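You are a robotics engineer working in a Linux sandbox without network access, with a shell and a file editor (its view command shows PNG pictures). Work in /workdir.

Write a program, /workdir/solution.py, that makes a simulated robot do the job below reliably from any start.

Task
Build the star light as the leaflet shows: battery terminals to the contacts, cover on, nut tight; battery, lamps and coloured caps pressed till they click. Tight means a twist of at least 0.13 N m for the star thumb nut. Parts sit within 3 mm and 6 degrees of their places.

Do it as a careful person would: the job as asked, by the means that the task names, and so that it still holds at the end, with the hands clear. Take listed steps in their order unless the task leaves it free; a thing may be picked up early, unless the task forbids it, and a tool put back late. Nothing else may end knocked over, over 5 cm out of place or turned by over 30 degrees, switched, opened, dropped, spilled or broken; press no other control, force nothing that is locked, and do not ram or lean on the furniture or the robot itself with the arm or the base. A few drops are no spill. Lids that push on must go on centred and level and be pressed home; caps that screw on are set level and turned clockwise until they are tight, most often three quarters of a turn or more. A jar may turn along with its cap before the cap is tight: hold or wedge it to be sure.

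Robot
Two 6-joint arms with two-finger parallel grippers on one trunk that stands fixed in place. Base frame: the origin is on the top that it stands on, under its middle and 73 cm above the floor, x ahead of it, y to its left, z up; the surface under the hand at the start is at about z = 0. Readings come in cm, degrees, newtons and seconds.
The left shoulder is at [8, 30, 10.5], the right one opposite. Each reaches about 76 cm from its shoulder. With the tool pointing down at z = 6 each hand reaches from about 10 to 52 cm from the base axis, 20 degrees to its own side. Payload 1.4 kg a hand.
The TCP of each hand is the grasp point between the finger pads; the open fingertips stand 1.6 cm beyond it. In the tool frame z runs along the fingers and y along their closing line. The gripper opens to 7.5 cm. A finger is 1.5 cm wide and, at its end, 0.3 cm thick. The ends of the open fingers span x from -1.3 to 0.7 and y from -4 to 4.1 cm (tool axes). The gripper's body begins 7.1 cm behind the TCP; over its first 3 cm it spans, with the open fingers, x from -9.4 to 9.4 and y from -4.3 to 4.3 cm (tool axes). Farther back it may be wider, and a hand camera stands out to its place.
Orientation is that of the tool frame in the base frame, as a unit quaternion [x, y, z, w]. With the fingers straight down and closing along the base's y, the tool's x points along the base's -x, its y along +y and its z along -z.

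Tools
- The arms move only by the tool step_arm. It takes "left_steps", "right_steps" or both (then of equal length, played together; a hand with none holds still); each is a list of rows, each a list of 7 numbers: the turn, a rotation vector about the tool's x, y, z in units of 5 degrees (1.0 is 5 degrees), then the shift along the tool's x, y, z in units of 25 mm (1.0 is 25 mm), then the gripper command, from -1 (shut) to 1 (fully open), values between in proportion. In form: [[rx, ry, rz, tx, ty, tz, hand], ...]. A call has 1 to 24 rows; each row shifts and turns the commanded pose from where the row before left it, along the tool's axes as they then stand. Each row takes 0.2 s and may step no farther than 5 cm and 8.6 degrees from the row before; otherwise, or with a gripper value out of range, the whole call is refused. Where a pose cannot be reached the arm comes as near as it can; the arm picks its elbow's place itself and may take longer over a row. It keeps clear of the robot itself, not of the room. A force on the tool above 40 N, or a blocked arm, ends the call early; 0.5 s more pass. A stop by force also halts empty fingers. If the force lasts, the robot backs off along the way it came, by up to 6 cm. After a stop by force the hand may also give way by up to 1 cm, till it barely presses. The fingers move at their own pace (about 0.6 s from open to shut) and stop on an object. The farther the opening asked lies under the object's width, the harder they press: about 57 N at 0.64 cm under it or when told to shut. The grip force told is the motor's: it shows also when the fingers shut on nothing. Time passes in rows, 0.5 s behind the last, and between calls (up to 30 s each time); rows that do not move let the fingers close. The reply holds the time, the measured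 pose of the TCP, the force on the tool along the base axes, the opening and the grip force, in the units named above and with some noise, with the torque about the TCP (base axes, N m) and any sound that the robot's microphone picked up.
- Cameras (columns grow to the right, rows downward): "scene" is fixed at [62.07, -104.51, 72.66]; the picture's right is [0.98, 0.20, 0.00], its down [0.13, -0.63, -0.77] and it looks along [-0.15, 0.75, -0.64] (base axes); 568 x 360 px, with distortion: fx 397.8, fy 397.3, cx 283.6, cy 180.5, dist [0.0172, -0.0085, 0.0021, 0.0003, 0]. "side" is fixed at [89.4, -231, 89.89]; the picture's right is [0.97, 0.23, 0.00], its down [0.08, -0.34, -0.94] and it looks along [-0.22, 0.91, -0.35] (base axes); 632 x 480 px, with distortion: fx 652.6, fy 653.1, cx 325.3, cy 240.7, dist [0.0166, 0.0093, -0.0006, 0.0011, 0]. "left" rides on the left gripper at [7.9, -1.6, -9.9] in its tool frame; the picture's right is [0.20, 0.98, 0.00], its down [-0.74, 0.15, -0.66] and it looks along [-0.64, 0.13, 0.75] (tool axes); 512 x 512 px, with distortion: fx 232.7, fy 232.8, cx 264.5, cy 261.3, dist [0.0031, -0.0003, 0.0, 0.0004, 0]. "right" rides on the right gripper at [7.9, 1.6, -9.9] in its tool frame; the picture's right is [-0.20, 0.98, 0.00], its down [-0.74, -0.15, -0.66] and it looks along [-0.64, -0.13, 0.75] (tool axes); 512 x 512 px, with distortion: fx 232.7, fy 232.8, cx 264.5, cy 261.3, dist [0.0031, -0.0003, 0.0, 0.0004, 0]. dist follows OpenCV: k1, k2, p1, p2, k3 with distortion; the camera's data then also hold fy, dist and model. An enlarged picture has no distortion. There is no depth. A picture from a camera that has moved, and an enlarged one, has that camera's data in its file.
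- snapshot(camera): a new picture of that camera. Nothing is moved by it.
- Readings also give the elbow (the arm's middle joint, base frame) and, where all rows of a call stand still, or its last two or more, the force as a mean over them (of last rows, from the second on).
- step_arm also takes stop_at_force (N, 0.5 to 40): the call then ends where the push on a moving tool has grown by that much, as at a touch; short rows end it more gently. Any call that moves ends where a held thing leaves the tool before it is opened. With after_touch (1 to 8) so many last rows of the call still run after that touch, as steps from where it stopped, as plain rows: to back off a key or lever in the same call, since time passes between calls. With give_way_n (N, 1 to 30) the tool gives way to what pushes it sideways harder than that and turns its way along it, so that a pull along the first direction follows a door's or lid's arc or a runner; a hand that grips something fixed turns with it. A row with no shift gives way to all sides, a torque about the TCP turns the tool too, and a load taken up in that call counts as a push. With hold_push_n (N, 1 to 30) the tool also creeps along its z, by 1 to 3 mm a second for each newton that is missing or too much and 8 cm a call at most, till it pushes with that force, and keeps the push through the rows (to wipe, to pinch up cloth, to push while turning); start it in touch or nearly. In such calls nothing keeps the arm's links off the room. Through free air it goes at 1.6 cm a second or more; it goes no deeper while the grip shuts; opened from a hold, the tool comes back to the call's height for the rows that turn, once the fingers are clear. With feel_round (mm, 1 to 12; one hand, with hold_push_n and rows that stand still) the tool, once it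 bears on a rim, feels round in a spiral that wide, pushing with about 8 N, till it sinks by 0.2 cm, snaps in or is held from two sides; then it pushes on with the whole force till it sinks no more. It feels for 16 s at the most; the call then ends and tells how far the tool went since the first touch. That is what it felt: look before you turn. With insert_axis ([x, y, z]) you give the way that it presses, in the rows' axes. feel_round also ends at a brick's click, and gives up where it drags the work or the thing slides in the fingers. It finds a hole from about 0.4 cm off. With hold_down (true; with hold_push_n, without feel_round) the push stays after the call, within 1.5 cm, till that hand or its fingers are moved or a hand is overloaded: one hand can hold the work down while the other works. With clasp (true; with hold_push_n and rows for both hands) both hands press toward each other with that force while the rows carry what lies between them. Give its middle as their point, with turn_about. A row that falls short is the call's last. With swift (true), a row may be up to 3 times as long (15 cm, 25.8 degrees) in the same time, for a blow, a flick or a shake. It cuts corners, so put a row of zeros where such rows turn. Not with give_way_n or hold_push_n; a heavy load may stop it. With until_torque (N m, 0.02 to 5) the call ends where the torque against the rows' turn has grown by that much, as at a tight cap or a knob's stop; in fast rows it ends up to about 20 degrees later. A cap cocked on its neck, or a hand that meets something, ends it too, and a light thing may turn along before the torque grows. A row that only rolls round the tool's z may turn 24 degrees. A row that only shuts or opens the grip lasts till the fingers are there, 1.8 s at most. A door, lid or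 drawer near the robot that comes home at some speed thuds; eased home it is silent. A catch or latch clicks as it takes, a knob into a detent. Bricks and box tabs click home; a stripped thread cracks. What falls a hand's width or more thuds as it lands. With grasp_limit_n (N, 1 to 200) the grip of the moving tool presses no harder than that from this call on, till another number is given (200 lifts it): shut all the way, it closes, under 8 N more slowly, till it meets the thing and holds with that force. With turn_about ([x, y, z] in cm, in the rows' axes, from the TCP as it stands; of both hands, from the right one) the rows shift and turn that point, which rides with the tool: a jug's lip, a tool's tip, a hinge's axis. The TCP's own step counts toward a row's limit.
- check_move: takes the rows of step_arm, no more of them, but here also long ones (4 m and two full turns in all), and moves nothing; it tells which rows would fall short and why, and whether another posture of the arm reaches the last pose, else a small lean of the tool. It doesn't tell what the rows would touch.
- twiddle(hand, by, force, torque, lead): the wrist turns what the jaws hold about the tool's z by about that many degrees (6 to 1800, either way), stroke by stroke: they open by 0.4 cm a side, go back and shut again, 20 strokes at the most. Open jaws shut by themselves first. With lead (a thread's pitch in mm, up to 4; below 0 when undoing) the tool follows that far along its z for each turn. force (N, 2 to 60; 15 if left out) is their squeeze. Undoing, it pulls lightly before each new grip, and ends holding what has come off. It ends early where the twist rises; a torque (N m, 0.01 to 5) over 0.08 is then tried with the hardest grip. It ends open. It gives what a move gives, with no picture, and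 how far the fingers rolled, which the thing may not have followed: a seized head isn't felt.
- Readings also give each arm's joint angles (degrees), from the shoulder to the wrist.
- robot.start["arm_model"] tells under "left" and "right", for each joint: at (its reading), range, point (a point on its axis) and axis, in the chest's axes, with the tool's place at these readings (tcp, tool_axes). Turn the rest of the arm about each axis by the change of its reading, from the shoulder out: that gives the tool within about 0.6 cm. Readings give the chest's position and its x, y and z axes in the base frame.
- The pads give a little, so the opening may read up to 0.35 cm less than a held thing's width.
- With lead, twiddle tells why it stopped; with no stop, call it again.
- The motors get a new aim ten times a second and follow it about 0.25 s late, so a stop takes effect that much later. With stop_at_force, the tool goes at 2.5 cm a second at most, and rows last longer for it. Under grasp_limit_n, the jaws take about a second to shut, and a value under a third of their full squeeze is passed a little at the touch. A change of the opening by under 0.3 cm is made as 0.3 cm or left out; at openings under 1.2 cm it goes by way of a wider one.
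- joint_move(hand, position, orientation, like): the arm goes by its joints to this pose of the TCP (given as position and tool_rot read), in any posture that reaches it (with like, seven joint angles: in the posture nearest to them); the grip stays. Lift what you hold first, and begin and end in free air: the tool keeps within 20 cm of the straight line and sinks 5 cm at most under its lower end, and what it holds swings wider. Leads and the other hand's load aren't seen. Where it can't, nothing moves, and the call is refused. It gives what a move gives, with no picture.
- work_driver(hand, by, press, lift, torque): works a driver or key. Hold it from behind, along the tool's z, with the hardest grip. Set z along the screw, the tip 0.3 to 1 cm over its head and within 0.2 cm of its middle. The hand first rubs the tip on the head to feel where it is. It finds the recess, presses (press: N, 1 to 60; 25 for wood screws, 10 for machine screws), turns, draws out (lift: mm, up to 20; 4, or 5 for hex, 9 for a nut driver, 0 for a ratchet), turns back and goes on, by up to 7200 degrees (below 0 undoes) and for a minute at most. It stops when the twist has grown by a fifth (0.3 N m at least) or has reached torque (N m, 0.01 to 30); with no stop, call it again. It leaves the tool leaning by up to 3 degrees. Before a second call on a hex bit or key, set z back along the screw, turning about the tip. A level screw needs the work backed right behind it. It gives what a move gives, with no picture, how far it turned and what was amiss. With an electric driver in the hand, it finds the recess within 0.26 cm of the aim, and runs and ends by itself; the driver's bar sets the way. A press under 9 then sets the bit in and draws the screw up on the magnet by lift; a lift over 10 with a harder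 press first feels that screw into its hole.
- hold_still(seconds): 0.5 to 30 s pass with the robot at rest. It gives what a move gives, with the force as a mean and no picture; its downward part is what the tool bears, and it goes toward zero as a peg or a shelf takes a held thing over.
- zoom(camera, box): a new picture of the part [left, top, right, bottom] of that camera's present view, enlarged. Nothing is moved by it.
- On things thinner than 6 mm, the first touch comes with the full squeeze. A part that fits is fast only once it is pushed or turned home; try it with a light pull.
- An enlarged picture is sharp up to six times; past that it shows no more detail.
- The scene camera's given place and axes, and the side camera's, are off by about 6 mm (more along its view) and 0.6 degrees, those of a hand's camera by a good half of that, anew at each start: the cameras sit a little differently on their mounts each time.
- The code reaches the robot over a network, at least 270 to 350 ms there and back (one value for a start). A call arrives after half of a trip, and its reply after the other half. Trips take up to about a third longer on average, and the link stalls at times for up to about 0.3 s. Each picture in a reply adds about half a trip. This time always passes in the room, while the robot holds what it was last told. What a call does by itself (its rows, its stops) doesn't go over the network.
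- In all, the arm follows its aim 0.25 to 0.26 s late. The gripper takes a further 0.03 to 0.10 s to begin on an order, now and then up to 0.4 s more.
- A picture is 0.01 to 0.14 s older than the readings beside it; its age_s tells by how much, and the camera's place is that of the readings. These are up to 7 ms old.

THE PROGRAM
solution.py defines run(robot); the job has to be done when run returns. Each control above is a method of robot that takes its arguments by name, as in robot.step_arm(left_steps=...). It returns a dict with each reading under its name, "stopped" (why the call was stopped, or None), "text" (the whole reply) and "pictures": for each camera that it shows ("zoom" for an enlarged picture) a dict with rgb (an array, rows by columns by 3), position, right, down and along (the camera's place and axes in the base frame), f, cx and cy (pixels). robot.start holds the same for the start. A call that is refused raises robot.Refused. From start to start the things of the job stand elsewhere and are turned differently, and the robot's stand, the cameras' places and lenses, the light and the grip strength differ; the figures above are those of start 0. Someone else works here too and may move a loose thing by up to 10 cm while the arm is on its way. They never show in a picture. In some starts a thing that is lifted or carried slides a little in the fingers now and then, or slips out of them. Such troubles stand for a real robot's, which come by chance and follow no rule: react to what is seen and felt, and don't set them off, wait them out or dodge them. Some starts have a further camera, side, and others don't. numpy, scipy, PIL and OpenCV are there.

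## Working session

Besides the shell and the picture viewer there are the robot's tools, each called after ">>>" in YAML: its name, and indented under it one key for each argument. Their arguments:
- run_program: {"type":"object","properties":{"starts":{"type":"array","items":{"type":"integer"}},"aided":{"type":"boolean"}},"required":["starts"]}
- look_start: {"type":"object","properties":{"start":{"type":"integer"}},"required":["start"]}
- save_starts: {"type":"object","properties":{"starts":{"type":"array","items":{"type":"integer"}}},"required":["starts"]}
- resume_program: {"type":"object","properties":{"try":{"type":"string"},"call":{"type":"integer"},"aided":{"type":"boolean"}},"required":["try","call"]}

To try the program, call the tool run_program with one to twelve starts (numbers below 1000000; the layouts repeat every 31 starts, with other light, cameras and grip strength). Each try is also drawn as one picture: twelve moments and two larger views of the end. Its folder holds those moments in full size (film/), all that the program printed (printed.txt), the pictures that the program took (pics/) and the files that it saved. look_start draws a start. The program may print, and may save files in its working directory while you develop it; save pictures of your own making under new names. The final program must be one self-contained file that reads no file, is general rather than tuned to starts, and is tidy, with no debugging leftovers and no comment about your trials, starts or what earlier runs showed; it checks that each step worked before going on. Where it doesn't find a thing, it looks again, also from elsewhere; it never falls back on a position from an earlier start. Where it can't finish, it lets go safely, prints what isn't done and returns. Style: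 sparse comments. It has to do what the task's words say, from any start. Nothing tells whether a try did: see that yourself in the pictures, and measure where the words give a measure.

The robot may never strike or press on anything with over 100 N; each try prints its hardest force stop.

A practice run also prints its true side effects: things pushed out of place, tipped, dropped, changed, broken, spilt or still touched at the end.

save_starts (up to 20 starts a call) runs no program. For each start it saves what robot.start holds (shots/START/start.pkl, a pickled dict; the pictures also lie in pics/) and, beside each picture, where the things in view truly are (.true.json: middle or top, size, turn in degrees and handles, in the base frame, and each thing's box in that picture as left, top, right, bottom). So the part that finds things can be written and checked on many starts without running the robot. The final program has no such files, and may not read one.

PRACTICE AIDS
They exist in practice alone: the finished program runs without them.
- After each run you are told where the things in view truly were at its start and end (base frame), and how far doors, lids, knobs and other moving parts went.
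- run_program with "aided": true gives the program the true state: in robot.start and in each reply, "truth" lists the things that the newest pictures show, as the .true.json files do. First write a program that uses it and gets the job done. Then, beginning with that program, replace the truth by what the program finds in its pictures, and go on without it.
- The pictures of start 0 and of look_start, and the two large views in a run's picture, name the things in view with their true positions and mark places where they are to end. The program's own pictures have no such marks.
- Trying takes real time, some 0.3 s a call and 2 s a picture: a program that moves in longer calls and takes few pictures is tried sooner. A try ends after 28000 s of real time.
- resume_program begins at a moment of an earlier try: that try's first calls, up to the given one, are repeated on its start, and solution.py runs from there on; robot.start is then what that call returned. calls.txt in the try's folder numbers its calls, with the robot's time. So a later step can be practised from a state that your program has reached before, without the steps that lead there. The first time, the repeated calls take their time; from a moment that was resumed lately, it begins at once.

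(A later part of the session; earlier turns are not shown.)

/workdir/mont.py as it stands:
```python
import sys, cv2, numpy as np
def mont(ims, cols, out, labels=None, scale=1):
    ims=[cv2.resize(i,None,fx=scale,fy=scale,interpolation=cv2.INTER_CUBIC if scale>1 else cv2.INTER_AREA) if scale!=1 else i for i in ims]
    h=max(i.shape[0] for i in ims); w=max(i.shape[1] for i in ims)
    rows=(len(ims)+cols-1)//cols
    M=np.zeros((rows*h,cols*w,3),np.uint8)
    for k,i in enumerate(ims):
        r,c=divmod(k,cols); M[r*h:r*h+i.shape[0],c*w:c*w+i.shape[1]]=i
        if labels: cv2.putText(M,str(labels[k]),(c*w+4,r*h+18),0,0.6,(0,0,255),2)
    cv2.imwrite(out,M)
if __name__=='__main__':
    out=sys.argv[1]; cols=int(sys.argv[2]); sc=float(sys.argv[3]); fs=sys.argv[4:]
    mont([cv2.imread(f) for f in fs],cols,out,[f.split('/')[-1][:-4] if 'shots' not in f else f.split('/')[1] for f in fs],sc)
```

>>> run_program:
  starts: [0,1,2,4,6,10,15,17]

```text
start 0: the program ran to its end; ended at 1284 s after 720 calls; force stops 0; side effects: none; picture: runs/022_start0/film.png
truly, at the start (base frame, cm): star battery cover middle [17.3, -11.6, 2.1], turned -49.0 degrees; block battery middle [11.7, -1.4, 1.8], turned 172.0 degrees; star thumb nut middle [27.4, 8.8, 1.6], turned 165.0 degrees; push-in lamp middle [25.6, 4.4, 1.7], turned -118.0 degrees; red lamp cap middle [60.3, -46.2, 2.8], turned -68.0 degrees; push-in lamp middle [20.9, 7.4, 1.7], turned -173.0 degrees; green lamp cap middle [72.0, -33.8, 2.8], turned 165.0 degrees; push-in lamp middle [15.9, 6.1, 0.8], turned -105.0 degrees; yellow lamp cap middle [62.6, -58.0, 1.9], turned 76.0 degrees; push-in lamp middle [21.9, 2.8, 1.7], turned -26.0 degrees; blue lamp cap middle [48.4, -44.5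, 2.8], turned 5.0 degrees; push-in lamp middle [40.8, 7.4, 1.7], turned 104.0 degrees; pink lamp cap middle [64.6, -35.6, 2.8], turned 45.0 degrees; kraft party bag middle [46.0, 20.3, 6.0]; favour jar lid middle [57.6, 8.1, 8.1], turned 135.0 degrees; favour jar middle [57.6, 8.1, 4.3], turned 135.0 degrees
truly, at the end (base frame, cm): star battery cover middle [42.8, -17.8, 3.6], turned -44.0 degrees; star thumb nut middle [44.9, -19.8, 5.5], turned -122.0 degrees; push-in lamp middle [38.6, -10.1, 4.2], turned 158.0 degrees; red lamp cap middle [48.9, -11.5, 4.8], turned 38.0 degrees; green lamp cap middle [50.8, -21.6, 4.8], turned -180.0 degrees; push-in lamp middle [50.8, -21.6, 4.2], turned 130.0 degrees; yellow lamp cap middle [41.7, -26.6, 4.8], turned -42.0 degrees; blue lamp cap middle [34.2, -19.5, 4.8], turned 38.0 degrees; push-in lamp middle [34.2, -19.5, 4.2], turned 140.0 degrees; pink lamp cap middle [38.6, -10.1, 4.8], turned 141.0 degrees; star light case middle [43.9, -16.8, 3.3], turned -43.0 degrees; star light kit board middle [43.4, -17.4, 1.1], turned -45.0 degrees; favour box middle [10.5, 58.2, 3.3], turned 50.0 degrees; favour box middle [4.2, 51.6, 3.3], turned 42.0 degrees; basket middle [0.3, 56.1, 8.3], turned 44.0 degrees; thank you stamp middle [2.6, 68.0, 3.7], turned 45.0 degrees
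truly, parts that move: car drawer slides from 0 (shut) to 375 (open) mm: 0 at the start, 0 to 0 on the way, 0 at the end
trouble: no settled grip on the nut
trouble: the nut was not gripped
The star light is built.

start 1: the program ran to its end; ended at 654 s after 386 calls; force stops 0; side effects: none; picture: runs/022_start1/film.png
truly, at the start (base frame, cm): star battery cover middle [25.5, 4.0, 2.1], turned 128.0 degrees; block battery middle [15.8, -4.7, 1.8], turned -141.0 degrees; star thumb nut middle [18.0, -13.3, 1.6], turned 26.0 degrees; push-in lamp middle [20.5, -1.1, 1.7], turned -64.0 degrees; red lamp cap middle [50.7, -41.9, 2.8], turned -103.0 degrees; push-in lamp middle [35.2, -0.6, 1.7], turned -36.0 degrees; green lamp cap middle [52.9, -34.4, 2.8], turned 146.0 degrees; push-in lamp middle [20.0, -6.5, 1.7], turned -16.0 degrees; yellow lamp cap middle [59.0, -29.5, 2.8], turned -13.0 degrees; push-in lamp middle [32.8, 18.8, 0.8], turned 74.0 degrees; blue lamp cap middle [55.6, -47.4, 2.8], turned -100.0 degrees; push-in lamp middle [26.7, 10.2, 1.7], turned -99.0 degrees; pink lamp cap middle [68.9, -36.5, 2.8], turned 176.0 degrees; kraft party bag middle [45.8, 23.3, 6.5]; star light case middle [43.6, -17.2, 3.3], turned -45.0 degrees; star light kit board middle [43.3, -17.5, 1.1], turned -45.0 degrees
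truly, at the end (base frame, cm): star battery cover middle [25.5, 4.0, 2.1], turned 128.0 degrees; block battery middle [25.5, -8.3, 2.2], turned 15.0 degrees; star thumb nut middle [18.0, -13.3, 1.6], turned 26.0 degrees; push-in lamp middle [20.6, -1.2, 1.7], turned -66.0 degrees; red lamp cap middle [50.7, -41.9, 2.8], turned -103.0 degrees; push-in lamp middle [35.3, -0.6, 1.7], turned -38.0 degrees; green lamp cap middle [52.9, -34.4, 2.8], turned 146.0 degrees; push-in lamp middle [20.1, -6.5, 1.7], turned -11.0 degrees; yellow lamp cap middle [59.0, -29.5, 2.8], turned -13.0 degrees; push-in lamp middle [32.8, 18.8, 0.8], turned 74.0 degrees; blue lamp cap middle [55.6, -47.4, 2.8], turned -100.0 degrees; push-in lamp middle [26.7, 10.1, 1.7], turned -96.0 degrees; pink lamp cap middle [68.9, -36.5, 2.8], turned 176.0 degrees; star light case middle [43.5, -17.3, 3.3], turned -45.0 degrees; star light kit board middle [43.4, -17.5, 1.1], turned -45.0 degrees; favour box middle [10.5, 58.2, 3.3], turned 50.0 degrees
trouble: the battery did not go in
trouble: the battery does not sit right
Stopped: the battery could not be brought to its place.
Not fitted: battery, cover, nut, lamp, lamp, lamp, lamp, lamp, red cap, green cap, yellow cap, blue cap, pink cap.

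start 2: the program ran to its end; ended at 1966 s after 1227 calls; force stops 0; side effects: none; picture: runs/022_start2/film.png
truly, at the start (base frame, cm): star battery cover middle [18.6, 3.2, 2.1], turned -34.0 degrees; block battery middle [26.7, -5.3, 1.8], turned -32.0 degrees; star thumb nut middle [32.0, -2.5, 1.6], turned 29.0 degrees; push-in lamp middle [24.0, 9.8, 1.7], turned -137.0 degrees; red lamp cap middle [68.1, -49.6, 1.9], turned -13.0 degrees; push-in lamp middle [14.5, -6.5, 1.7], turned -98.0 degrees; green lamp cap middle [73.9, -33.6, 2.8], turned -52.0 degrees; push-in lamp middle [31.3, 5.3, 1.7], turned -7.0 degrees; yellow lamp cap middle [65.8, -29.6, 2.8], turned -68.0 degrees; push-in lamp middle [29.3, 15.5, 1.7], turned -147.0 degrees; blue lamp cap middle [54.8, -49.4, 2.8], turned 169.0 degrees; push-in lamp middle [37.9, 14.3, 0.8], turned -130.0 degrees; pink lamp cap middle [66.8, -21.9, 2.8], turned -133.0 degrees; kraft party bag middle [45.9, 20.3, 6.0]; star light case middle [43.6, -17.2, 3.3], turned -45.0 degrees; star light kit board middle [43.3, -17.5, 1.1], turned -45.0 degrees
truly, at the end (base frame, cm): star battery cover middle [43.0, -17.9, 3.6], turned -44.0 degrees; block battery middle [42.4, -17.4, 3.4], turned -44.0 degrees; star thumb nut middle [45.0, -19.9, 5.5], turned -165.0 degrees; push-in lamp middle [34.4, -19.6, 4.2], turned 133.0 degrees; red lamp cap middle [68.1, -49.6, 1.9], turned -13.0 degrees; push-in lamp middle [38.8, -10.3, 4.2], turned 163.0 degrees; green lamp cap middle [74.0, -33.5, 2.8], turned -52.0 degrees; push-in lamp middle [51.0, -21.8, 4.2], turned -92.0 degrees; yellow lamp cap middle [65.8, -29.6, 2.8], turned -68.0 degrees; push-in lamp middle [22.7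, -2.7, 1.7], turned 65.0 degrees; blue lamp cap middle [54.9, -49.4, 2.8], turned 169.0 degrees; push-in lamp middle [41.9, -26.7, 4.2], turned 35.0 degrees; pink lamp cap middle [66.9, -21.8, 2.8], turned -133.0 degrees; star light case middle [44.1, -16.9, 3.3], turned -43.0 degrees; star light kit board middle [43.4, -17.4, 1.1], turned -45.0 degrees; favour jar lid middle [57.6, 8.1, 8.1], turned 135.0 degrees
trouble: the lamp did not click
trouble: the lamp did not click
trouble: the lamp did not click
Stopped: the lamp could not be brought to its place.
Not fitted: lamp, red cap, green cap, yellow cap, blue cap, pink cap.

start 4: the program ran to its end; ended at 1960 s after 1178 calls; force stops 0; side effects: none; picture: runs/022_start4/film.png
truly, at the start (base frame, cm): star battery cover middle [12.7, -4.0, 2.1], turned 25.0 degrees; block battery middle [23.8, -6.6, 1.8], turned -99.0 degrees; star thumb nut middle [16.7, -11.7, 1.6], turned 141.0 degrees; push-in lamp middle [31.3, 15.2, 1.7], turned -31.0 degrees; red lamp cap middle [58.2, -39.7, 2.8], turned -102.0 degrees; push-in lamp middle [35.1, 12.4, 1.7], turned -126.0 degrees; green lamp cap middle [43.9, -43.1, 2.3], turned 140.0 degrees; push-in lamp middle [44.3, 8.3, 0.8], turned -147.0 degrees; yellow lamp cap middle [64.1, -23.5, 2.8], turned 28.0 degrees; push-in lamp middle [28.3, 5.9, 1.7], turned -31.0 degrees; blue lamp cap middle [54.6, -48.8, 2.8], turned 159.0 degrees; push-in lamp middle [35.6, 1.0, 1.7], turned 176.0 degrees; pink lamp cap middle [73.0, -27.7, 2.8], turned -141.0 degrees; kraft party bag middle [44.4, 21.4, 5.9]; star light case middle [43.6, -17.2, 3.3], turned -45.0 degrees; star light kit board middle [43.3, -17.5, 1.1], turned -45.0 degrees
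truly, at the end (base frame, cm): star battery cover middle [42.7, -18.2, 3.6], turned -44.0 degrees; block battery middle [42.2, -17.6, 3.4], turned -44.0 degrees; star thumb nut middle [44.9, -20.2, 5.5], turned -88.0 degrees; push-in lamp middle [50.7, -22.1, 4.2], turned -113.0 degrees; red lamp cap middle [58.2, -39.6, 2.8], turned -102.0 degrees; push-in lamp middle [41.6, -26.9, 4.2], turned -144.0 degrees; green lamp cap middle [43.7, -43.5, 1.9], turned 140.0 degrees; push-in lamp middle [38.7, -10.4, 4.2], turned -148.0 degrees; yellow lamp cap middle [64.2, -23.5, 2.8], turned 28.0 degrees; push-in lamp middle [25.7, -8.1, 1.7], turned -115.0 degrees; blue lamp cap middle [54.7, -48.8, 2.8], turned 159.0 degrees; push-in lamp middle [34.2, -19.7, 4.2], turned -91.0 degrees; pink lamp cap middle [73.1, -27.7, 2.8], turned -141.0 degrees; star light case middle [43.9, -17.1, 3.3], turned -44.0 degrees; star light kit board middle [43.4, -17.5, 1.1], turned -45.0 degrees; favour box middle [10.5, 58.1, 3.3], turned 50.0 degrees
trouble: the lamp does not sit right
Stopped: the lamp could not be brought to its place.
Not fitted: lamp, red cap, green cap, yellow cap, blue cap, pink cap.

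start 6: the program ran to its end; ended at 1375 s after 757 calls; force stops 0; side effects: none; picture: runs/022_start6/film.png
truly, at the start (base frame, cm): star battery cover middle [24.1, 7.0, 2.1], turned 116.0 degrees; block battery middle [13.3, -12.0, 1.4], turned 151.0 degrees; star thumb nut middle [25.0, -3.0, 1.6], turned 138.0 degrees; push-in lamp middle [12.6, -4.5, 1.7], turned -59.0 degrees; red lamp cap middle [63.3, -57.8, 1.9], turned 15.0 degrees; push-in lamp middle [25.0, 17.4, 0.8], turned -35.0 degrees; green lamp cap middle [71.2, -31.6, 2.8], turned -125.0 degrees; push-in lamp middle [20.7, -14.1, 1.7], turned -81.0 degrees; yellow lamp cap middle [65.6, -39.8, 2.8], turned 65.0 degrees; push-in lamp middle [31.3, 3.7, 1.7], turned -32.0 degrees; blue lamp cap middle [47.2, -41.3, 2.8], turned 32.0 degrees; push-in lamp middle [41.4, 11.5, 0.8], turned -175.0 degrees; pink lamp cap middle [61.3, -31.2, 2.8], turned -70.0 degrees; kraft party bag middle [45.6, 22.7, 6.2]; star light case middle [43.6, -17.2, 3.3], turned -45.0 degrees; star light kit board middle [43.3, -17.5, 1.1], turned -45.0 degrees
truly, at the end (base frame, cm): star battery cover middle [42.8, -18.2, 3.6], turned -44.0 degrees; block battery middle [42.1, -17.5, 3.4], turned -45.0 degrees; star thumb nut middle [44.8, -20.1, 5.5], turned -103.0 degrees; push-in lamp middle [38.7, -10.4, 4.2], turned 163.0 degrees; red lamp cap middle [48.9, -11.8, 4.8], turned -98.0 degrees; push-in lamp middle [41.5, -26.9, 4.2], turned 47.0 degrees; green lamp cap middle [50.7, -22.0, 4.8], turned 179.0 degrees; push-in lamp middle [50.7, -22.0, 4.2], turned -80.0 degrees; yellow lamp cap middle [41.5, -26.9, 4.8], turned 165.0 degrees; push-in lamp middle [34.1,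 -19.7, 4.2], turned 113.0 degrees; blue lamp cap middle [34.1, -19.7, 4.8], turned 108.0 degrees; push-in lamp middle [48.9, -11.8, 4.2], turned 70.0 degrees; pink lamp cap middle [38.7, -10.4, 4.8], turned 41.0 degrees; star light case middle [43.8, -17.1, 3.3], turned -44.0 degrees; star light kit board middle [43.4, -17.5, 1.1], turned -45.0 degrees; favour box middle [10.5, 58.2, 3.3], turned 50.0 degrees
The star light is built.

start 10: the program ran to its end; ended at 949 s after 538 calls; force stops 0; side effects: none; picture: runs/022_start10/film.png
truly, at the start (base frame, cm): star battery cover middle [26.4, 1.6, 2.1], turned -45.0 degrees; block battery middle [15.3, 2.3, 1.8], turned -38.0 degrees; star thumb nut middle [20.6, -0.1, 1.6], turned -41.0 degrees; push-in lamp middle [29.9, 6.6, 1.7], turned -13.0 degrees; red lamp cap middle [69.3, -35.6, 2.8], turned -90.0 degrees; push-in lamp middle [21.3, 11.8, 0.8], turned 159.0 degrees; green lamp cap middle [61.2, -29.9, 2.8], turned -109.0 degrees; push-in lamp middle [20.3, -18.3, 1.0], turned -164.0 degrees; yellow lamp cap middle [62.0, -40.7, 2.8], turned -50.0 degrees; push-in lamp middle [14.5, -4.6, 1.7], turned -113.0 degrees; blue lamp cap middle [53.1, -35.3, 2.8], turned -78.0 degrees; push-in lamp middle [18.9, -13.0, 1.7], turned 34.0 degrees; pink lamp cap middle [56.9, -43.5, 2.8], turned -60.0 degrees; kraft party bag middle [45.5, 22.9, 6.5]; star light case middle [43.6, -17.2, 3.3], turned -45.0 degrees; star light kit board middle [43.3, -17.5, 1.1], turned -45.0 degrees
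truly, at the end (base frame, cm): star battery cover middle [42.8, -18.3, 3.6], turned -44.0 degrees; block battery middle [42.2, -17.5, 3.4], turned -44.0 degrees; star thumb nut middle [44.8, -20.1, 5.5], turned 109.0 degrees; push-in lamp middle [50.7, -22.1, 4.2], turned 107.0 degrees; red lamp cap middle [69.4, -35.6, 2.8], turned -90.0 degrees; push-in lamp middle [34.1, -19.6, 4.2], turned -104.0 degrees; green lamp cap middle [61.3, -29.9, 2.8], turned -109.0 degrees; push-in lamp middle [20.3, -18.5, 0.9], turned -149.0 degrees; yellow lamp cap middle [62.0, -40.7, 2.8], turned -50.0 degrees; push-in lamp middle [38.7, -10.4, 4.2], turned 171.0 degrees; blue lamp cap middle [53.1, -35.3, 2.8], turned -78.0 degrees; push-in lamp middle [41.6, -26.9, 4.2], turned -74.0 degrees; pink lamp cap middle [57.0, -43.6, 2.8], turned -60.0 degrees; star light case middle [43.9, -17.1, 3.3], turned -44.0 degrees; star light kit board middle [43.4, -17.5, 1.1], turned -45.0 degrees; favour box middle [10.5, 58.1, 3.3], turned 50.0 degrees
truly, parts that move: car drawer slides from 0 (shut) to 375 (open) mm: 0 at the start, 0 to 0 on the way, 0 at the end
trouble: the lamp did not click
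trouble: the lamp did not click
trouble: the lamp did not click
trouble: the lamp did not click
trouble: no grip on the lamp
trouble: no grip on the lamp
trouble: no grip on the lamp
trouble: no grip on the lamp
trouble: no grip on the lamp
trouble: no grip on the lamp
trouble: no grip on the lamp
trouble: no grip on the lamp
trouble: no grip on the lamp
trouble: no grip on the lamp
trouble: no grip on the lamp
trouble: no grip on the lamp
Stopped: no grip on the lamp.
Not fitted: lamp, red cap, green cap, yellow cap, blue cap, pink cap.

start 15: the program ran to its end; ended at 829 s after 435 calls; force stops 0; side effects: none; picture: runs/022_start15/film.png
truly, at the start (base frame, cm): star battery cover middle [25.4, 7.3, 2.1], turned -5.0 degrees; block battery middle [13.3, -5.1, 1.8], turned -104.0 degrees; star thumb nut middle [32.0, -1.1, 1.6], turned -69.0 degrees; push-in lamp middle [21.1, -5.7, 1.7], turned -14.0 degrees; red lamp cap middle [54.1, -48.9, 2.8], turned -59.0 degrees; push-in lamp middle [32.5, 14.5, 1.7], turned -54.0 degrees; green lamp cap middle [61.0, -19.6, 3.2], turned -45.0 degrees; push-in lamp middle [19.0, -9.3, 1.7], turned -117.0 degrees; yellow lamp cap middle [71.6, -35.0, 2.8], turned -92.0 degrees; push-in lamp middle [44.2, 11.2, 0.8], turned -132.0 degrees; blue lamp cap middle [53.9, -35.9, 2.8], turned 145.0 degrees; push-in lamp middle [35.6, 1.1, 1.7], turned -25.0 degrees; pink lamp cap middle [65.0, -36.6, 2.8], turned 47.0 degrees; star light case middle [43.6, -17.2, 3.3], turned -45.0 degrees; star light kit board middle [43.3, -17.5, 1.1], turned -45.0 degrees; kraft party bag middle [46.3, 19.4, 5.9]
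truly, at the end (base frame, cm): star battery cover middle [42.9, -18.2, 3.6], turned -44.0 degrees; block battery middle [42.2, -17.5, 3.4], turned -44.0 degrees; star thumb nut middle [44.9, -20.1, 5.5], turned 46.0 degrees; push-in lamp middle [38.7, -10.4, 4.2], turned 169.0 degrees; red lamp cap middle [54.1, -48.9, 2.8], turned -59.0 degrees; push-in lamp middle [49.0, -11.8, 4.2], turned -179.0 degrees; green lamp cap middle [61.1, -19.6, 3.2], turned -45.0 degrees; push-in lamp middle [34.2, -19.7, 4.2], turned 111.0 degrees; yellow lamp cap middle [71.6, -35.0, 2.8], turned -92.0 degrees; push-in lamp middle [44.2, 11.2, 0.8], turned -132.0 degrees; blue lamp cap middle [53.9, -35.9, 2.8], turned 145.0 degrees; push-in lamp middle [41.6, -26.9, 4.2], turned -81.0 degrees; pink lamp cap middle [65.0, -36.6, 2.8], turned 47.0 degrees; star light case middle [43.9, -17.1, 3.3], turned -44.0 degrees; star light kit board middle [43.4, -17.5, 1.1], turned -45.0 degrees; favour jar lid middle [57.6, 8.1, 8.1], turned 135.0 degrees
trouble: the nut did not go in
trouble: no grip on the lamp
trouble: no grip on the lamp
trouble: no grip on the lamp
trouble: no grip on the lamp
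trouble: no grip on the lamp
trouble: no grip on the lamp
trouble: no grip on the lamp
trouble: no grip on the lamp
trouble: no grip on the lamp
trouble: no grip on the lamp
trouble: no grip on the lamp
trouble: no grip on the lamp
trouble: no grip on the lamp
trouble: no grip on the lamp
trouble: no grip on the lamp
trouble: no grip on the lamp
Stopped: no grip on the lamp.
Not fitted: lamp, red cap, green cap, yellow cap, blue cap, pink cap.

start 17: the program ran to its end; ended at 1404 s after 743 calls; force stops 0; side effects: none; picture: runs/022_start17/film.png
truly, at the start (base frame, cm): star battery cover middle [23.8, -7.8, 2.1], turned -162.0 degrees; block battery middle [4.2, -14.1, 1.8], turned -78.0 degrees; star thumb nut middle [14.4, -6.3, 1.6], turned -164.0 degrees; push-in lamp middle [23.5, 7.5, 1.7], turned 52.0 degrees; red lamp cap middle [40.6, -49.1, 2.8], turned -91.0 degrees; push-in lamp middle [34.3, 3.0, 0.8], turned -65.0 degrees; green lamp cap middle [64.7, -41.7, 2.8], turned -113.0 degrees; push-in lamp middle [8.1, -5.6, 1.7], turned -104.0 degrees; yellow lamp cap middle [53.9, -45.9, 2.8], turned -89.0 degrees; push-in lamp middle [15.5, -11.9, 1.7], turned -74.0 degrees; blue lamp cap middle [68.6, -36.4, 2.8], turned -40.0 degrees; push-in lamp middle [8.9, -17.9, 1.7], turned 60.0 degrees; pink lamp cap middle [52.3, -35.6, 2.8], turned -135.0 degrees; kraft party bag middle [39.2, 12.4, 5.9]; favour jar lid middle [50.6, 1.1, 8.1], turned 135.0 degrees; favour jar middle [50.6, 1.1, 4.3], turned 135.0 degrees
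truly, at the end (base frame, cm): star battery cover middle [35.8, -25.5, 3.6], turned -45.0 degrees; block battery middle [35.1, -24.7, 3.4], turned -44.0 degrees; star thumb nut middle [37.8, -27.3, 5.5], turned -20.0 degrees; push-in lamp middle [34.5, -34.1, 4.2], turned 150.0 degrees; red lamp cap middle [41.9, -19.0, 4.8], turned 20.0 degrees; push-in lamp middle [27.1, -26.9, 4.2], turned 43.0 degrees; green lamp cap middle [43.7, -29.2, 4.8], turned 180.0 degrees; push-in lamp middle [31.7, -17.6, 4.2], turned 145.0 degrees; yellow lamp cap middle [34.5, -34.1, 4.8], turned 133.0 degrees; push-in lamp middle [43.7, -29.2, 4.2], turned -92.0 degrees; blue lamp cap middle [27.1, -26.9, 4.8], turned 149.0 degrees; push-in lamp middle [41.9, -19.0, 4.2], turned 100.0 degrees; pink lamp cap middle [31.7, -17.6, 4.8], turned 71.0 degrees; star light case middle [36.8, -24.3, 3.3], turned -44.0 degrees; star light kit board middle [36.3, -24.5, 1.1], turned -45.0 degrees; favour jar lid middle [50.6, 1.1, 8.1], turned 135.0 degrees
trouble: the fingers met something above the lamp
trouble: the fingers met something above the lamp
trouble: the fingers met something above the lamp
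trouble: the fingers met something above the lamp
trouble: the fingers met something above the lamp
The star light is built.
```

```bash
cd /workdir && ./L 022_start1 | grep -v lower | head -90
```

```text
[37 71s] CHECKPOINT surveyed
[37 71s] CHOOSE battery [3.41]
[40 79s] cand lamp [-28.25 -15.54 1.67] lamp 0.3 3
[41 79s] confirm battery 0.68 0.69 [-0.24 -0.21 -0.02 0.45 -0.23 0.01] [-28.53 -9.12 1.72] [0. 0.01 1. ]
[41 79s] plan battery 3.2 open 4.15016 width 2.55016 True tool z [ 0.02 -0.01 -1. ] y [-0.99 0.11 -0.02] [-0.3 0.25 0.05 1.24 0.48 -0.01]
[45 89s] at grip [0.01 0.04 0.01] [-0.01 -0.18 -0.42] [-0.6 -0.2 1.7]
[46 91s] closed 2.52 2.55016 31.5 [-0.01 0.06 -0.03]
[47 92s] CHECKPOINT []
[47 92s] bring battery [(3.4)] [-0.01 0. -1. ]
[50 98s] in hand battery 0.62 0.55 [-0.03 -0.04 0.1 0.26 0.62 0.1 ] at [-0.02 -0.04 1.54] 2.52
[52 98s] sight 0.73 899 [ 0.16 -0.01 -0.22 -0.31 0.04 -0.11]
[57 104s] sink 0.4 [-0.03 -0.09 0.66] 0.66 [3. 1.5 0.2]
[58 106s] sunk [ 0. -0.17 0.44] 0.57 [1.5 2.9 5. ]
[59 124s] felt [ 0.06 -0.19 0.38] 0.67 [ 2.4 2.2 10.8]
[60 141s] felt [-0.13 -0.15 0.42] 0.65 [ 3.7 -0.1 8.6]
[60 141s] TROUBLE the battery did not go in
[62 144s] bring battery [(3.3)] [-0.02 -0. -1. ]
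[65 147s] in hand battery 0.68 0.63 [-0.03 -0.02 0.05 0.11 0.15 -0.23] at [-0.07 -0.06 1.56] 2.52
[67 147s] sight 0.68 933 [ 0.18 -0.04 -0.22 -0.28 0.06 -0.26]
[70 152s] sink 0.4 [-0.1 -0.11 0.44] 0.62 [3. 1.4 6.7]
[71 154s] sunk [-0.07 -0.12 0.42] 0.57 [3. 1.5 5.6]
[72 171s] felt [ 0.01 -0.17 0.33] 0.5 [-2.1 0.1 6.4]
[73 188s] felt [-0.24 -0.19 0.3 ] 0.56 [4.2 0.9 9.9]
[74 190s] press 12 [-0.86 -0.31 4.93] [ 2.6 1.4 13.6] 2.52
[75 192s] press 19 [-0.78 -0.39 4.84] [-1. 1.2 18. ] 2.52
[78 196s] CHECKPOINT []
[81 198s] sight 0.64 970 [ 0.05 0.05 -0.2 -0.37 -0.09 0.1 ]
[81 198s] sits battery 0.74 0.63 [-0.02 -0.43 0.26 -5.91 0.15 0.32]
[82 198s] confirm battery 0.71 0.84 [ -0.02 -0.4 0.1 -14.43 -0.93 -0.38] [-0.92 -0.35 3.46] [ 0.02 -0.25 0.97]
[82 198s] TROUBLE the battery does not sit right
[84 206s] CHOOSE battery [16.9]
[87 208s] confirm battery 0.64 0.61 [-0.06 -0.07 -0.16 3.43 0.48 -0.9 ] [-0.98 -0.45 3.26] [ 0.01 -0.2 0.98]
[87 208s] plan battery 10.4 open 3.00016 width 2.55016 True tool z [ 0. -0.17 -0.99] y [-0. 0.99 -0.17] [ -0.03 0.2 0.48 -1.05 -8.4 179.71]
[91 218s] confirm battery 0.73 0.74 [ 0.25 0.01 0.13 -2.96 0.69 0.36] [-0.72 -0.44 3.27] [-0.01 -0.22 0.98]
[91 218s] plan battery 16.0 open 3.00016 width 2.55016 False tool z [ 0.25 -0.24 -0.94] y [-0. 0.97 -0.25] [ 0.11 0.12 -0.09 4.93 -14.45 -0.74]
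[96 229s] at grip [0.07 0.03 0.05] [ 0.13 -0.19 1.04] [5. 4.5 2. ]
[97 231s] closed 1.64 2.55016 32.4 [0.15 0.09 0.14]
[98 232s] set down battery 1.0 [-19. -5. 1.76] [0. 0. 1.] [ 0.13 0.23 -0.96]
[103 241s] CHECKPOINT []
[103 241s] CHOOSE battery [6.25]
[106 243s] confirm battery 0.18 0.64 [ 0.01 -0.02 0.39 -90.77 1.44 -1.15] [-18.97 -5. 2.15] [-0. -1. -0.01]
[107 243s] confirm battery 0.62 0.61 [ 0.01 0.01 0.01 -0.33 -0.06 0.03] [-18.97 -4.98 2.12] [-0.01 -1. -0.03]
[107 243s] plan battery 13.2 open 3.32344 width 1.72344 False tool z [ 0.02 -0.02 -1. ] y [-0.85 0.53 -0.03] [ 0.17 0.02 -0.04 1.8 0.32 1.7 ]
[111 252s] at grip [-0. 0.01 0.05] [-0.21 -0.15 0.09] [ 0. -0.3 1.5]
[112 254s] closed 1.64 1.72344 30.6 [ 0.02 0.09 -0.04]
[113 255s] set down battery 27.0 [-19. -5. 2.18] [ 0. -1. 0.] [ 0. 0. -1.]
[118 263s] CHECKPOINT []
[118 263s] CHOOSE battery [19.03]
[121 265s] confirm battery 0.64 0.66 [ 0.09 0.01 0.12 -0.4 0.96 0.1 ] [-19.06 -4.87 2.16] [-0. -1. -0.01]
[121 265s] plan battery 13.1 open 3.32344 width 1.72344 False tool z [ 0.01 -0.01 -1. ] y [-0.86 0.51 -0.01] [-0.11 0.14 0.03 0.82 0.15 0.97]
[127 275s] at grip [ 0.01 -0.09 -0.03] [-0.31 0.58 0.13] [0.8 1.8 0.8]
[128 276s] closed 1.64 1.72344 30.9 [-0.01 -0.08 -0.07]
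[129 278s] set down battery 27.1 [-19. -5. 2.18] [ 0. -1. 0.] [-0.01 -0. -1. ]
[134 286s] CHECKPOINT []
[134 286s] CHOOSE battery [19.03]
[137 288s] confirm battery 0.64 0.65 [ 0.16 0.01 0.01 -0.46 0.97 0.12] [-18.93 -4.86 2.17] [-0. -1. -0.01]
[137 288s] plan battery 13.1 open 3.32344 width 1.72344 False tool z [ 0.01 -0.01 -1. ] y [-0.86 0.51 -0.02] [-0.18 0.03 0.03 0.93 0.18 0.98]
[141 295s] at grip [0.01 0.02 0.03] [ 0.07 0.26 -0.58] [-0.2 0.1 1.3]
[142 297s] closed 1.62 1.72344 31.0 [ 0.11 0.08 -0. ]
[143 299s] set down battery 27.0 [-19. -5. 2.18] [ 0. -1. 0.] [-0. -0. -1.]
[148 307s] CHECKPOINT []
[148 307s] CHOOSE battery [19.03]
[151 308s] confirm battery 0.61 0.62 [ 0.29 0.01 -0. -0.46 0.26 0.19] [-18.85 -4.75 2.17] [-0. -1. -0.01]
[151 308s] plan battery 13.1 open 3.32344 width 1.72344 False tool z [ 0.01 -0.01 -1. ] y [-0.86 0.5 -0.02] [-0.33 0.01 0.02 0.95 0.28 0.33]
[155 316s] at grip [-0.06 0.09 0.01] [-0.85 0.19 -0.74] [-0.7 -0.1 2. ]
[156 318s] closed 1.62 1.72344 31.3 [-0.1 0.11 -0.06]
[157 320s] set down battery 27.1 [-19. -5. 2.18] [ 0. -1. 0.] [-0.01 0. -1. ]
[162 328s] CHECKPOINT []
[162 328s] CHOOSE battery [19.02]
[165 329s] confirm battery 0.59 0.61 [ 0.1 0.01 0.03 -0.48 0.28 0.1 ] [-18.98 -4.9 2.16] [-0. -1. -0.01]
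[165 329s] plan battery 13.1 open 3.32344 width 1.72344 False tool z [ 0.01 -0.01 -1. ] y [-0.86 0.5 -0.02] [-0.12 0.05 0.03 0.97 0.15 0.31]
[169 337s] at grip [-0.07 -0.04 -0.06] [-0.1 0.51 -0.02] [ 1.2 -0.4 1.5]
[170 339s] closed 1.64 1.72344 30.4 [-0.02 0. -0.09]
[171 340s] set down battery 27.0 [-19. -5. 2.18] [ 0. -1. 0.] [-0. -0.01 -1. ]
[176 349s] CHECKPOINT []
[176 349s] CHOOSE battery [19.03]
[179 350s] confirm battery 0.6 0.63 [-0.03 0.01 -0.13 -0.48 1.15 0.08] [-18.9 -5.09 2.16] [-0. -1. -0.01]
[179 350s] plan battery 13.1 open 3.32344 width 1.72344 False tool z [ 0.01 -0.01 -1. ] y [-0.85 0.52 -0.01] [ 0.02 -0.12 0.03 0.83 0.12 1.35]
[183 358s] at grip [-0.03 0.02 0.02] [-0.3 0.39 -0.61] [-0.3 -0.6 1.6]
[184 360s] closed 1.62 1.72344 32.1 [ 0.08 0.1 -0.03]
[185 362s] set down battery 27.1 [-19. -5. 2.18] [ 0. -1. 0.] [-0.01 -0. -1. ]
[190 370s] CHECKPOINT []
[190 370s] CHOOSE battery [19.03]
[193 372s] confirm battery 0.6 0.61 [-0. 0.01 -0.04 -0.51 -0.26 0.09] [-18.96 -5.02 2.16] [-0. -1. -0.01]
[193 372s] plan battery 13.1 open 3.32344 width 1.72344 False tool z [ 0.01 -0.01 -1. ] y [-0.87 0.5 -0.02] [-0.01 -0.03 0.03 0.96 0.16 -0.22]
[197 380s] at grip [0.01 0.01 0.03] [ 0.06 0.18 -0.07] [-1.5 -1.4 0.9]
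[198 381s] closed 1.64 1.72344 32.4 [ 0. 0.07 -0.14]
[199 383s] set down battery 27.0 [-19. -5. 2.18] [ 0. -1. 0.] [ 0. 0. -1.]
[204 391s] CHECKPOINT []
[204 391s] CHOOSE battery [19.03]
```

```bash
cd /workdir && ./L 022_start1 | sed -n '5,45p' | grep -E "lower|sink|sunk" ; ls runs/022_start1/d00[4-9]*.jpg; cd runs/022_start1; python3 ../../mont.py /workdir/m.png 3 1 d0050_hand.jpg d0052_sight.jpg d0065_hand.jpg d0067_sight.jpg d0081_sight.jpg d0081_sits.jpg; cd ../..; for s in 0 2 4 6 10 15 17; do echo $s; ./L 022_start$s | grep -v lower | sed -n '/bring battery/,/sits battery/p' | grep -E "in hand|sight|sunk|felt|sits"; done
```

```text
[42 86s] lower 2.2 [0.09 0.11 2.32] [-0.01 -0.17 -0.16] [ 0.6 -1.1 2.2]
[43 87s] lower 1.1 [-0.02 -0.18 1.07] [ 0.1 -0.14 -0.67] [ 0.3 -1.3 2.1]
[44 88s] lower 0.5 [-0.06 0.04 0.49] [-0.08 -0.32 -0.63] [-0.5 -0.4 1.9]
[53 100s] lower 1.275 [0.03 0.13 1.22] [ 1.05 0.86 -0.07] [-0.6 0.1 1.5]
[54 101s] lower 0.85 [0.09 0.29 0.77] [ 0.57 0.31 -0.07] [-4.9 -1.5 -1.4]
[55 102s] lower+ [ 0.06 -0.07 0.65] [ 0.06 0.28 -0.07]
[56 103s] lower+ [-0.02 0.02 0.78] [ 0.06 0.29 -0.17]
[57 104s] sink 0.4 [-0.03 -0.09 0.66] 0.66 [3. 1.5 0.2]
[58 106s] sunk [ 0. -0.17 0.44] 0.57 [1.5 2.9 5. ]
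[68 150s] lower 1.275 [0.03 0.24 1.12] [ 0.56 0.32 -0.34] [-5. -2. -2.2]
[69 151s] lower 0.85 [0.02 0.04 0.85] [ 0.07 0.04 -0.23] [1. 1.4 1.1]
[70 152s] sink 0.4 [-0.1 -0.11 0.44] 0.62 [3. 1.4 6.7]
[71 154s] sunk [-0.07 -0.12 0.42] 0.57 [3. 1.5 5.6]
[93 226s] lower 2.2 [0.03 0.44 2.26] [ 0.13 -0.21 0.93] [-0.5 0. 2.2]
runs/022_start1/d0041_confirm.jpg
runs/022_start1/d0050_hand.jpg
runs/022_start1/d0052_sight.jpg
runs/022_start1/d0065_hand.jpg
runs/022_start1/d0067_sight.jpg
runs/022_start1/d0081_sight.jpg
runs/022_start1/d0081_sits.jpg
runs/022_start1/d0082_confirm.jpg
runs/022_start1/d0087_confirm.jpg
runs/022_start1/d0091_confirm.jpg
0
[46 101s] in hand battery 0.72 0.66 [ 0.01 0. -0.01 0.13 -0.49 -0.12] at [0.04 0. 1.38] 2.52
[48 101s] sight 0.66 922 [ 0.23 0.18 -0.1 -0.38 -0.11 -0.05]
[52 108s] sunk [ 0.13 -0.03 -0.15] 0.09 [2.4 1.5 8.9]
[58 115s] sight 0.65 1021 [ 0.17 0.14 -0.09 -0.25 -0.03 -0.15]
[58 115s] sits battery 0.84 0.85 [ 0.03 0.03 -0.1 1.84 -0.71 0.35]
2
[48 97s] in hand battery 0.64 0.59 [ 0.07 0.01 -0.02 -0.21 -0.09 -0.01] at [0.04 0.01 1.43] 2.52
[50 97s] sight 0.8 769 [-0.04 0.07 -0.09 -0.18 0.22 0.06]
[56 106s] sunk [ 0.04 -0. 0.01] 0.13 [-2.5 -2.4 4.4]
[62 113s] sight 0.72 897 [-0.07 0.04 0.01 -0.04 0.35 0.05]
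[62 113s] sits battery 0.74 0.7 [ 0.06 -0.02 -0.15 -2.09 0.73 -0.32]
4
[47 95s] in hand battery 0.56 0.48 [-0.17 -0.01 0.12 0.29 0.77 -0.19] at [-0.16 -0.02 1.47] 2.53
[49 95s] sight 0.71 900 [ 0.04 0.18 -0.15 -0.31 -0.18 0.07]
[55 105s] sunk [ 0.11 -0.07 -0.06] 0.04 [-6.4 -1.3 3.6]
[60 110s] sight 0.67 994 [ 0.23 0.03 -0.1 -0.15 -0.18 -0.28]
[60 110s] sits battery 0.65 0.54 [-0.03 0.03 -0.15 0.01 -0.62 0.22]
6
[54 116s] in hand battery 0.6 0.53 [-0.05 0.09 0.04 -0.08 -1.19 0.23] at [0.13 0.09 1.63] 2.52
[56 116s] sight 0.79 762 [-0.06 0.15 -0.16 -0.08 0.37 -0.01]
[63 126s] sunk [-0.07 -0.08 0.2 ] 0.35 [3.8 1.3 5.5]
[69 133s] sight 0.69 860 [ 0.05 -0.02 -0.07 -0.09 0.35 -0.13]
[69 133s] sits battery 0.72 0.65 [ 0.07 -0.02 -0.15 -2.39 1.27 -0.73]
10
[48 94s] in hand battery 0.62 0.53 [ 0.08 0.02 -0.08 -0.1 -0.5 -0.01] at [-0.04 0.02 1.37] 2.52
[50 94s] sight 0.76 737 [ 0.18 0.03 -0.19 -0.11 0.02 -0.12]
[57 104s] sunk [0.02 0.05 0.6 ] 0.89 [ 3.6 0.4 10.4]
[58 121s] felt [0.04 0.11 0.09] 0.4 [ 4.9 -1.5 11.3]
[66 131s] sight 0.66 889 [ 0.19 0. -0.1 -0.02 -0.1 -0.26]
[66 131s] sits battery 0.72 0.63 [ 0.08 -0.03 -0.01 -1.36 1.31 -0.41]
15
[47 87s] in hand battery 0.72 0.67 [0.09 0.02 0.04 0.13 0.37 0.1 ] at [0.18 0.02 1.53] 2.52
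[49 87s] sight 0.7 871 [ 0.08 0.06 -0.14 -0.44 0.05 0.05]
[53 94s] sunk [ 0.11 -0.16 -0.16] 0.08 [1. 0.9 9.1]
[58 99s] sight 0.7 918 [ 0.2 -0.01 -0.05 -0.35 0.06 -0.17]
[58 99s] sits battery 0.72 0.65 [ 0. 0.02 -0.09 1.3 -1.47 -0.27]
17
[60 126s] in hand battery 0.66 0.61 [ 0.07 0.01 -0. -0.32 0.03 0.23] at [0.08 0.02 1.4 ] 2.54
[62 126s] sight 0.82 765 [-0.01 0.13 -0.2 -0.18 0.22 0.19]
[67 135s] sunk [ 0.09 -0.1 0. ] 0.21 [2.1 0.3 7.5]
[73 142s] sight 0.73 841 [-0. 0.05 -0.12 -0.1 0.27 -0.03]
[73 142s] sits battery 0.75 0.68 [ 0.09 -0.03 -0.16 -2.3 0.83 -0.64]
```

View /workdir/m.png

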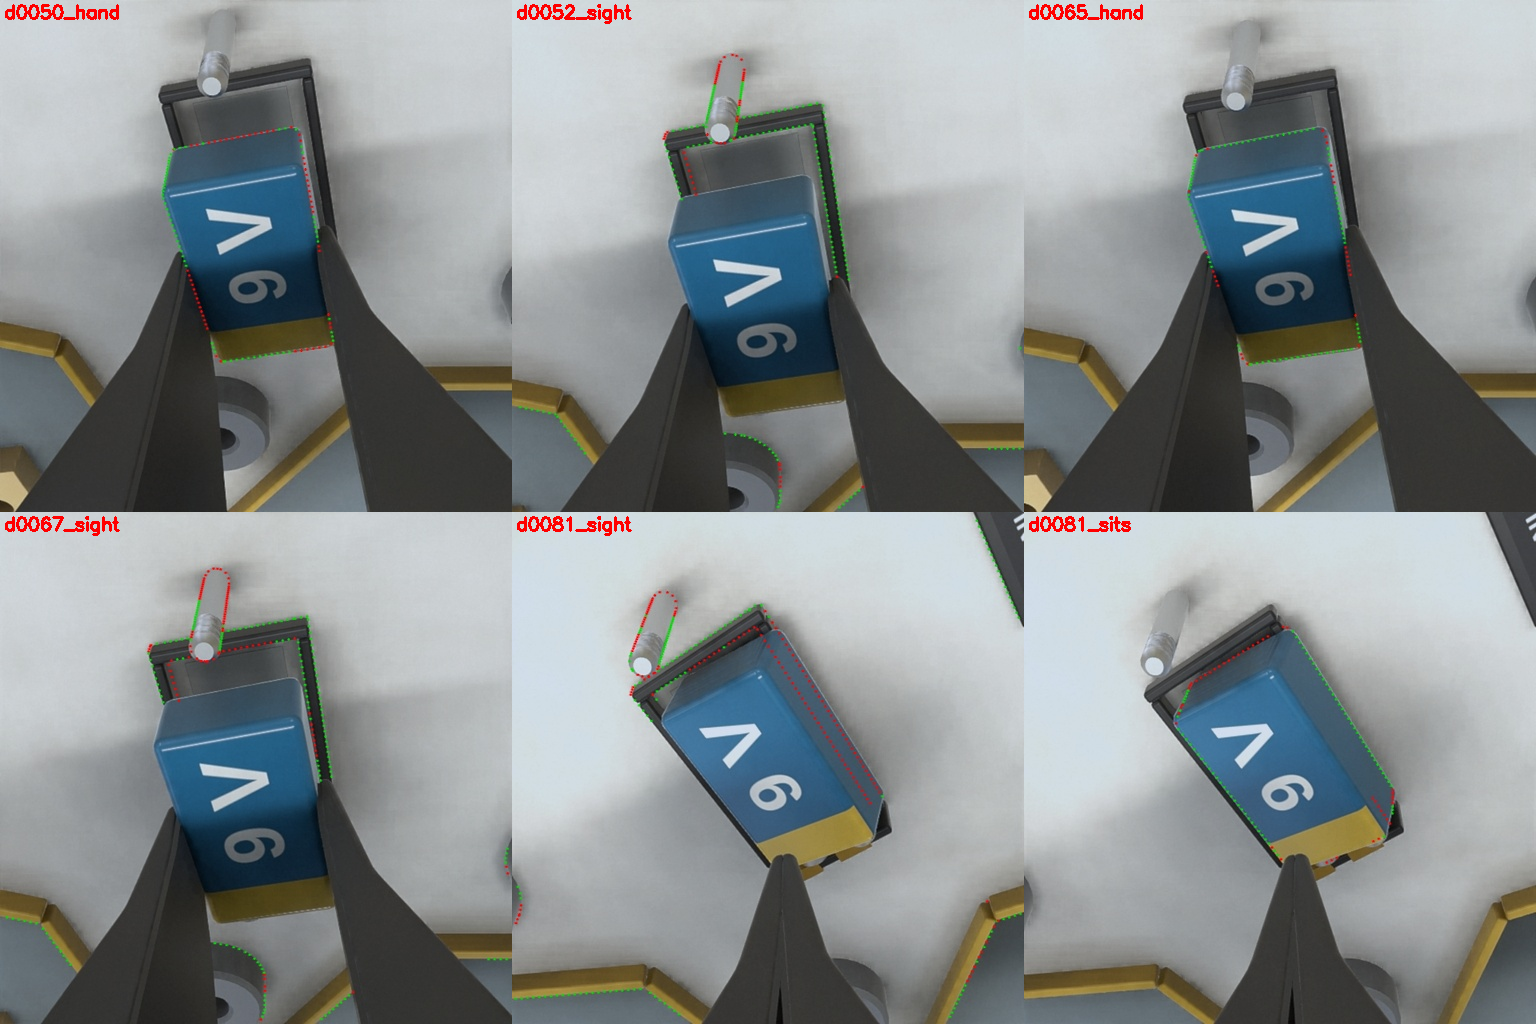

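```bash
cd /workdir && ./L 022_start2 | grep -E "CHOOSE|plan|set down|TROUBLE|bring|CHECKPOINT \['|pressed|STOP" | sed -n '/CHOOSE lamp/,$p' | awk '!/CHECKPOINT/' | head -70 | cut -c1-190
```

```text
[221 422s] CHOOSE lamp [ 9.24 2.09 6.33 1.29 13.75]
[224 432s] plan lamp 1.2 open 3.17 width 1.57 True tool z [-0.72 0.03 -0.7 ] y [-0.04 -1. 0. ] [-0.06 -0.26 0.08 -0.22 -1.2 -0.22]
[230 444s] bring lamp [(inf), (inf), (inf), (inf), (inf)] [ 0.69 -0.11 -0.71]
[230 444s] set down lamp 2.1 [-19. -5. 1.68] [-1. 0. 0.] [-0.36 0.62 -0.7 ]
[235 454s] CHOOSE lamp [ 9.51 3.48 6.49 1.14 13.93]
[238 459s] plan lamp 1.2 open 3.17 width 1.57 True tool z [-0.36 0.61 -0.71] y [-0.86 -0.51 -0. ] [-0.07 -0.25 0.06 -0.55 0.18 -0.55]
[244 471s] bring lamp [(inf), (0.8), (2.7), (0.7), (2.0)] [ 0.67 -0.22 -0.71]
[258 493s] STOP step_arm stopped in row 3 (right hand): it sank and bears again, or is held from two sides; the commanded pose is now the measured one
[268 508s] pressed [ 0.05 -0. -0.11]
[269 510s] CHOOSE lamp [ 9.88 2.13 6.4 13.81]
[272 515s] plan lamp 1.2 open 3.17 width 1.57 True tool z [-0.43 0.56 -0.71] y [-0.8 -0.6 0. ] [-0.01 0.16 0.21 0.75 -0. 0.75]
[280 529s] bring lamp [(6.1), (0.7), (2.4), (1.7)] [-0.46 0.52 -0.72]
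[292 553s] STOP step_arm stopped in row 3 (right hand): it sank and bears again, or is held from two sides; the commanded pose is now the measured one
[305 573s] pressed [ 0.02 0.32 -0.26]
[306 575s] TROUBLE the lamp did not click
[318 592s] pressed [-0.12 0.37 -0.13]
[319 594s] TROUBLE the lamp did not click
[333 614s] pressed [-0.37 0.09 -0.23]
[334 616s] TROUBLE the lamp did not click
[336 619s] CHOOSE lamp [ 9.32 9.74 6.58 13.78]
[340 625s] plan lamp 6.3 open 3.17 width 1.57 False tool z [-0.2 -0.15 -0.97] y [-0.6 0.8 0. ] [ 0.05 0.11 0.01 -0.04 -0.31 0.16]
[346 639s] set down lamp 2.4 [-22. -10. 1.68] [-1. 0. 0.] [-0.24 0.1 -0.97]
[351 648s] CHOOSE lamp [ 9.46 10.05 2.37 13.85]
[356 657s] plan lamp 1.7 open 3.17 width 1.57 True tool z [-0.67 0.23 -0.7 ] y [-0.33 -0.94 -0. ] [ 0.08 -0.07 -0.08 -0.6 -0.19 -0.6 ]
[362 672s] bring lamp [(inf), (inf), (8.7), (8.0)] [ 0.69 0.14 -0.71]
[375 692s] STOP step_arm stopped in row 3 (right hand): it sank and bears again, or is held from two sides; the commanded pose is now the measured one
[386 709s] pressed [ 0.07 -0.03 -0.11]
[387 710s] CHOOSE lamp [ 9.87 10.2 13.82]
[391 714s] plan lamp 9.7 open 2.5700000000000003 width 1.57 False tool z [-0.28 0.14 -0.95] y [ 0.09 -0.98 -0.17] [-0.09 -0.1 0.05 0.45 0.58 1.61]
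[397 728s] set down lamp 2.2 [-19. -5. 1.68] [-1. 0. 0.] [-0.13 0.24 -0.96]
[400 735s] STOP step_arm stopped in row 2 (right hand): the force on the tool changed by as much as was asked; the commanded pose now lies on the row's line, as far along as the tool got
[402 738s] CHOOSE lamp [ 1.39 10.29 13.84]
[405 742s] plan lamp 1.2 open 3.17 width 1.57 True tool z [-0.41 0.64 -0.65] y [-0.84 -0.54 -0. ] [ 0.04 -0.06 -0.05 -2. 0.28 -1.69]
[411 753s] bring lamp [(3.1), (inf), (0.7)] [-0.41 0.47 -0.78]
[423 775s] STOP step_arm stopped in row 3 (right hand): it sank and bears again, or is held from two sides; the commanded pose is now the measured one
[433 790s] pressed [-0.04 0.12 -0.14]
[434 792s] CHOOSE lamp [10.14 13.78]
[437 794s] plan lamp 0.3 open 3.17 width 1.57 True tool z [-0.13 0.19 -0.97] y [ 0.86 0.51 -0.01] [ 0.4 0. 0.09 0.71 -1.62 0.49]
[443 805s] bring lamp [(0.5), (0.2)] [-0.15 0.23 -0.96]
[463 827s] CHOOSE lamp [13.78]
[466 834s] plan lamp 13.8 open 4.5318608325153775 width 2.931860832515377 False tool z [-0. 0.25 -0.97] y [-0.98 -0.18 -0.04] [ 0.04 -0. -0.14 -0.02 0.15 -2.48]
[475 850s] set down lamp 5.4 [-25. -3. 1.68] [-1. 0. 0.] [-0.15 0.16 -0.97]
[480 859s] CHOOSE lamp [6.38]
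[483 862s] plan lamp 6.3 open 3.17 width 1.57 False tool z [ 0.24 0.07 -0.97] y [ 0.28 -0.96 -0. ] [-0.08 -0.12 -0.02 -1.01 -0.34 3.81]
[489 874s] set down lamp 5.3 [-25. -3. 1.68] [-1. 0. 0.] [ 0.25 0.1 -0.96]
[494 882s] CHOOSE lamp [6.31]
[497 884s] plan lamp 6.3 open 3.17 width 1.57 False tool z [ 0.24 0.08 -0.97] y [ 0.34 -0.94 -0. ] [ 0.18 0.06 0.05 -0.09 -0.55 0.33]
[503 896s] set down lamp 5.2 [-25. -3. 1.68] [-1. 0. 0.] [ 0.24 0.1 -0.96]
[508 903s] CHOOSE lamp [6.31]
[511 905s] plan lamp 6.3 open 3.17 width 1.57 False tool z [ 0.24 0.09 -0.97] y [ 0.35 -0.94 -0. ] [-0.09 -0.05 -0.03 0.06 -0.4 -0.24]
[517 917s] set down lamp 5.3 [-25. -3. 1.68] [-1. 0. 0.] [ 0.25 0.08 -0.96]
[522 924s] CHOOSE lamp [6.32]
[525 926s] plan lamp 6.3 open 3.17 width 1.57 False tool z [ 0.24 0.09 -0.97] y [ 0.35 -0.94 0. ] [ 0. -0.16 -0.01 0.07 -0.49 -0.25]
[531 938s] set down lamp 5.3 [-25. -3. 1.68] [-1. 0. 0.] [ 0.26 0.08 -0.96]
[536 945s] CHOOSE lamp [6.32]
[539 947s] plan lamp 6.3 open 3.17 width 1.57 False tool z [ 0.23 0.08 -0.97] y [ 0.34 -0.94 -0. ] [ 0.15 -0. 0.04 -0.09 -0.55 0.34]
[545 959s] set down lamp 5.2 [-25. -3. 1.68] [-1. 0. 0.] [ 0.26 0.09 -0.96]
[550 966s] CHOOSE lamp [6.32]
[553 968s] plan lamp 6.3 open 3.17 width 1.57 False tool z [ 0.24 0.09 -0.97] y [ 0.34 -0.94 0. ] [ 0.05 -0.02 0.01 -0.03 -0.46 0.12]
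[559 979s] set down lamp 5.2 [-25. -3. 1.68] [-1. 0. 0.] [ 0.26 0.09 -0.96]
[564 987s] CHOOSE lamp [6.32]
[567 989s] plan lamp 6.3 open 3.17 width 1.57 False tool z [ 0.23 0.09 -0.97] y [ 0.35 -0.94 0. ] [-0.14 -0.04 -0.05 0.09 -0.5 -0.35]
[575 1002s] set down lamp 5.3 [-25. -3. 1.68] [-1. 0. 0.] [ 0.26 0.09 -0.96]
[580 1010s] CHOOSE lamp [6.32]
[583 1012s] plan lamp 6.3 open 3.17 width 1.57 False tool z [ 0.24 0.08 -0.97] y [ 0.34 -0.94 -0. ] [-0.15 0.03 -0.04 -0.09 -0.46 0.34]
[589 1024s] set down lamp 5.2 [-25. -3. 1.68] [-1. 0. 0.] [ 0.25 0.09 -0.96]
[594 1031s] CHOOSE lamp [6.31]
[597 1033s] plan lamp 6.3 open 3.17 width 1.57 False tool z [-0.01 -0. -1. ] y [ 0.34 -0.94 -0. ] [ 0.2 -0.07 0.01 -0.01 -15.4 0.1 ]
[604 1046s] set down lamp 5.2 [-25. -3. 1.68] [-1. 0. 0.] [-0.01 -0.01 -1. ]
[609 1054s] CHOOSE lamp [6.24]
```

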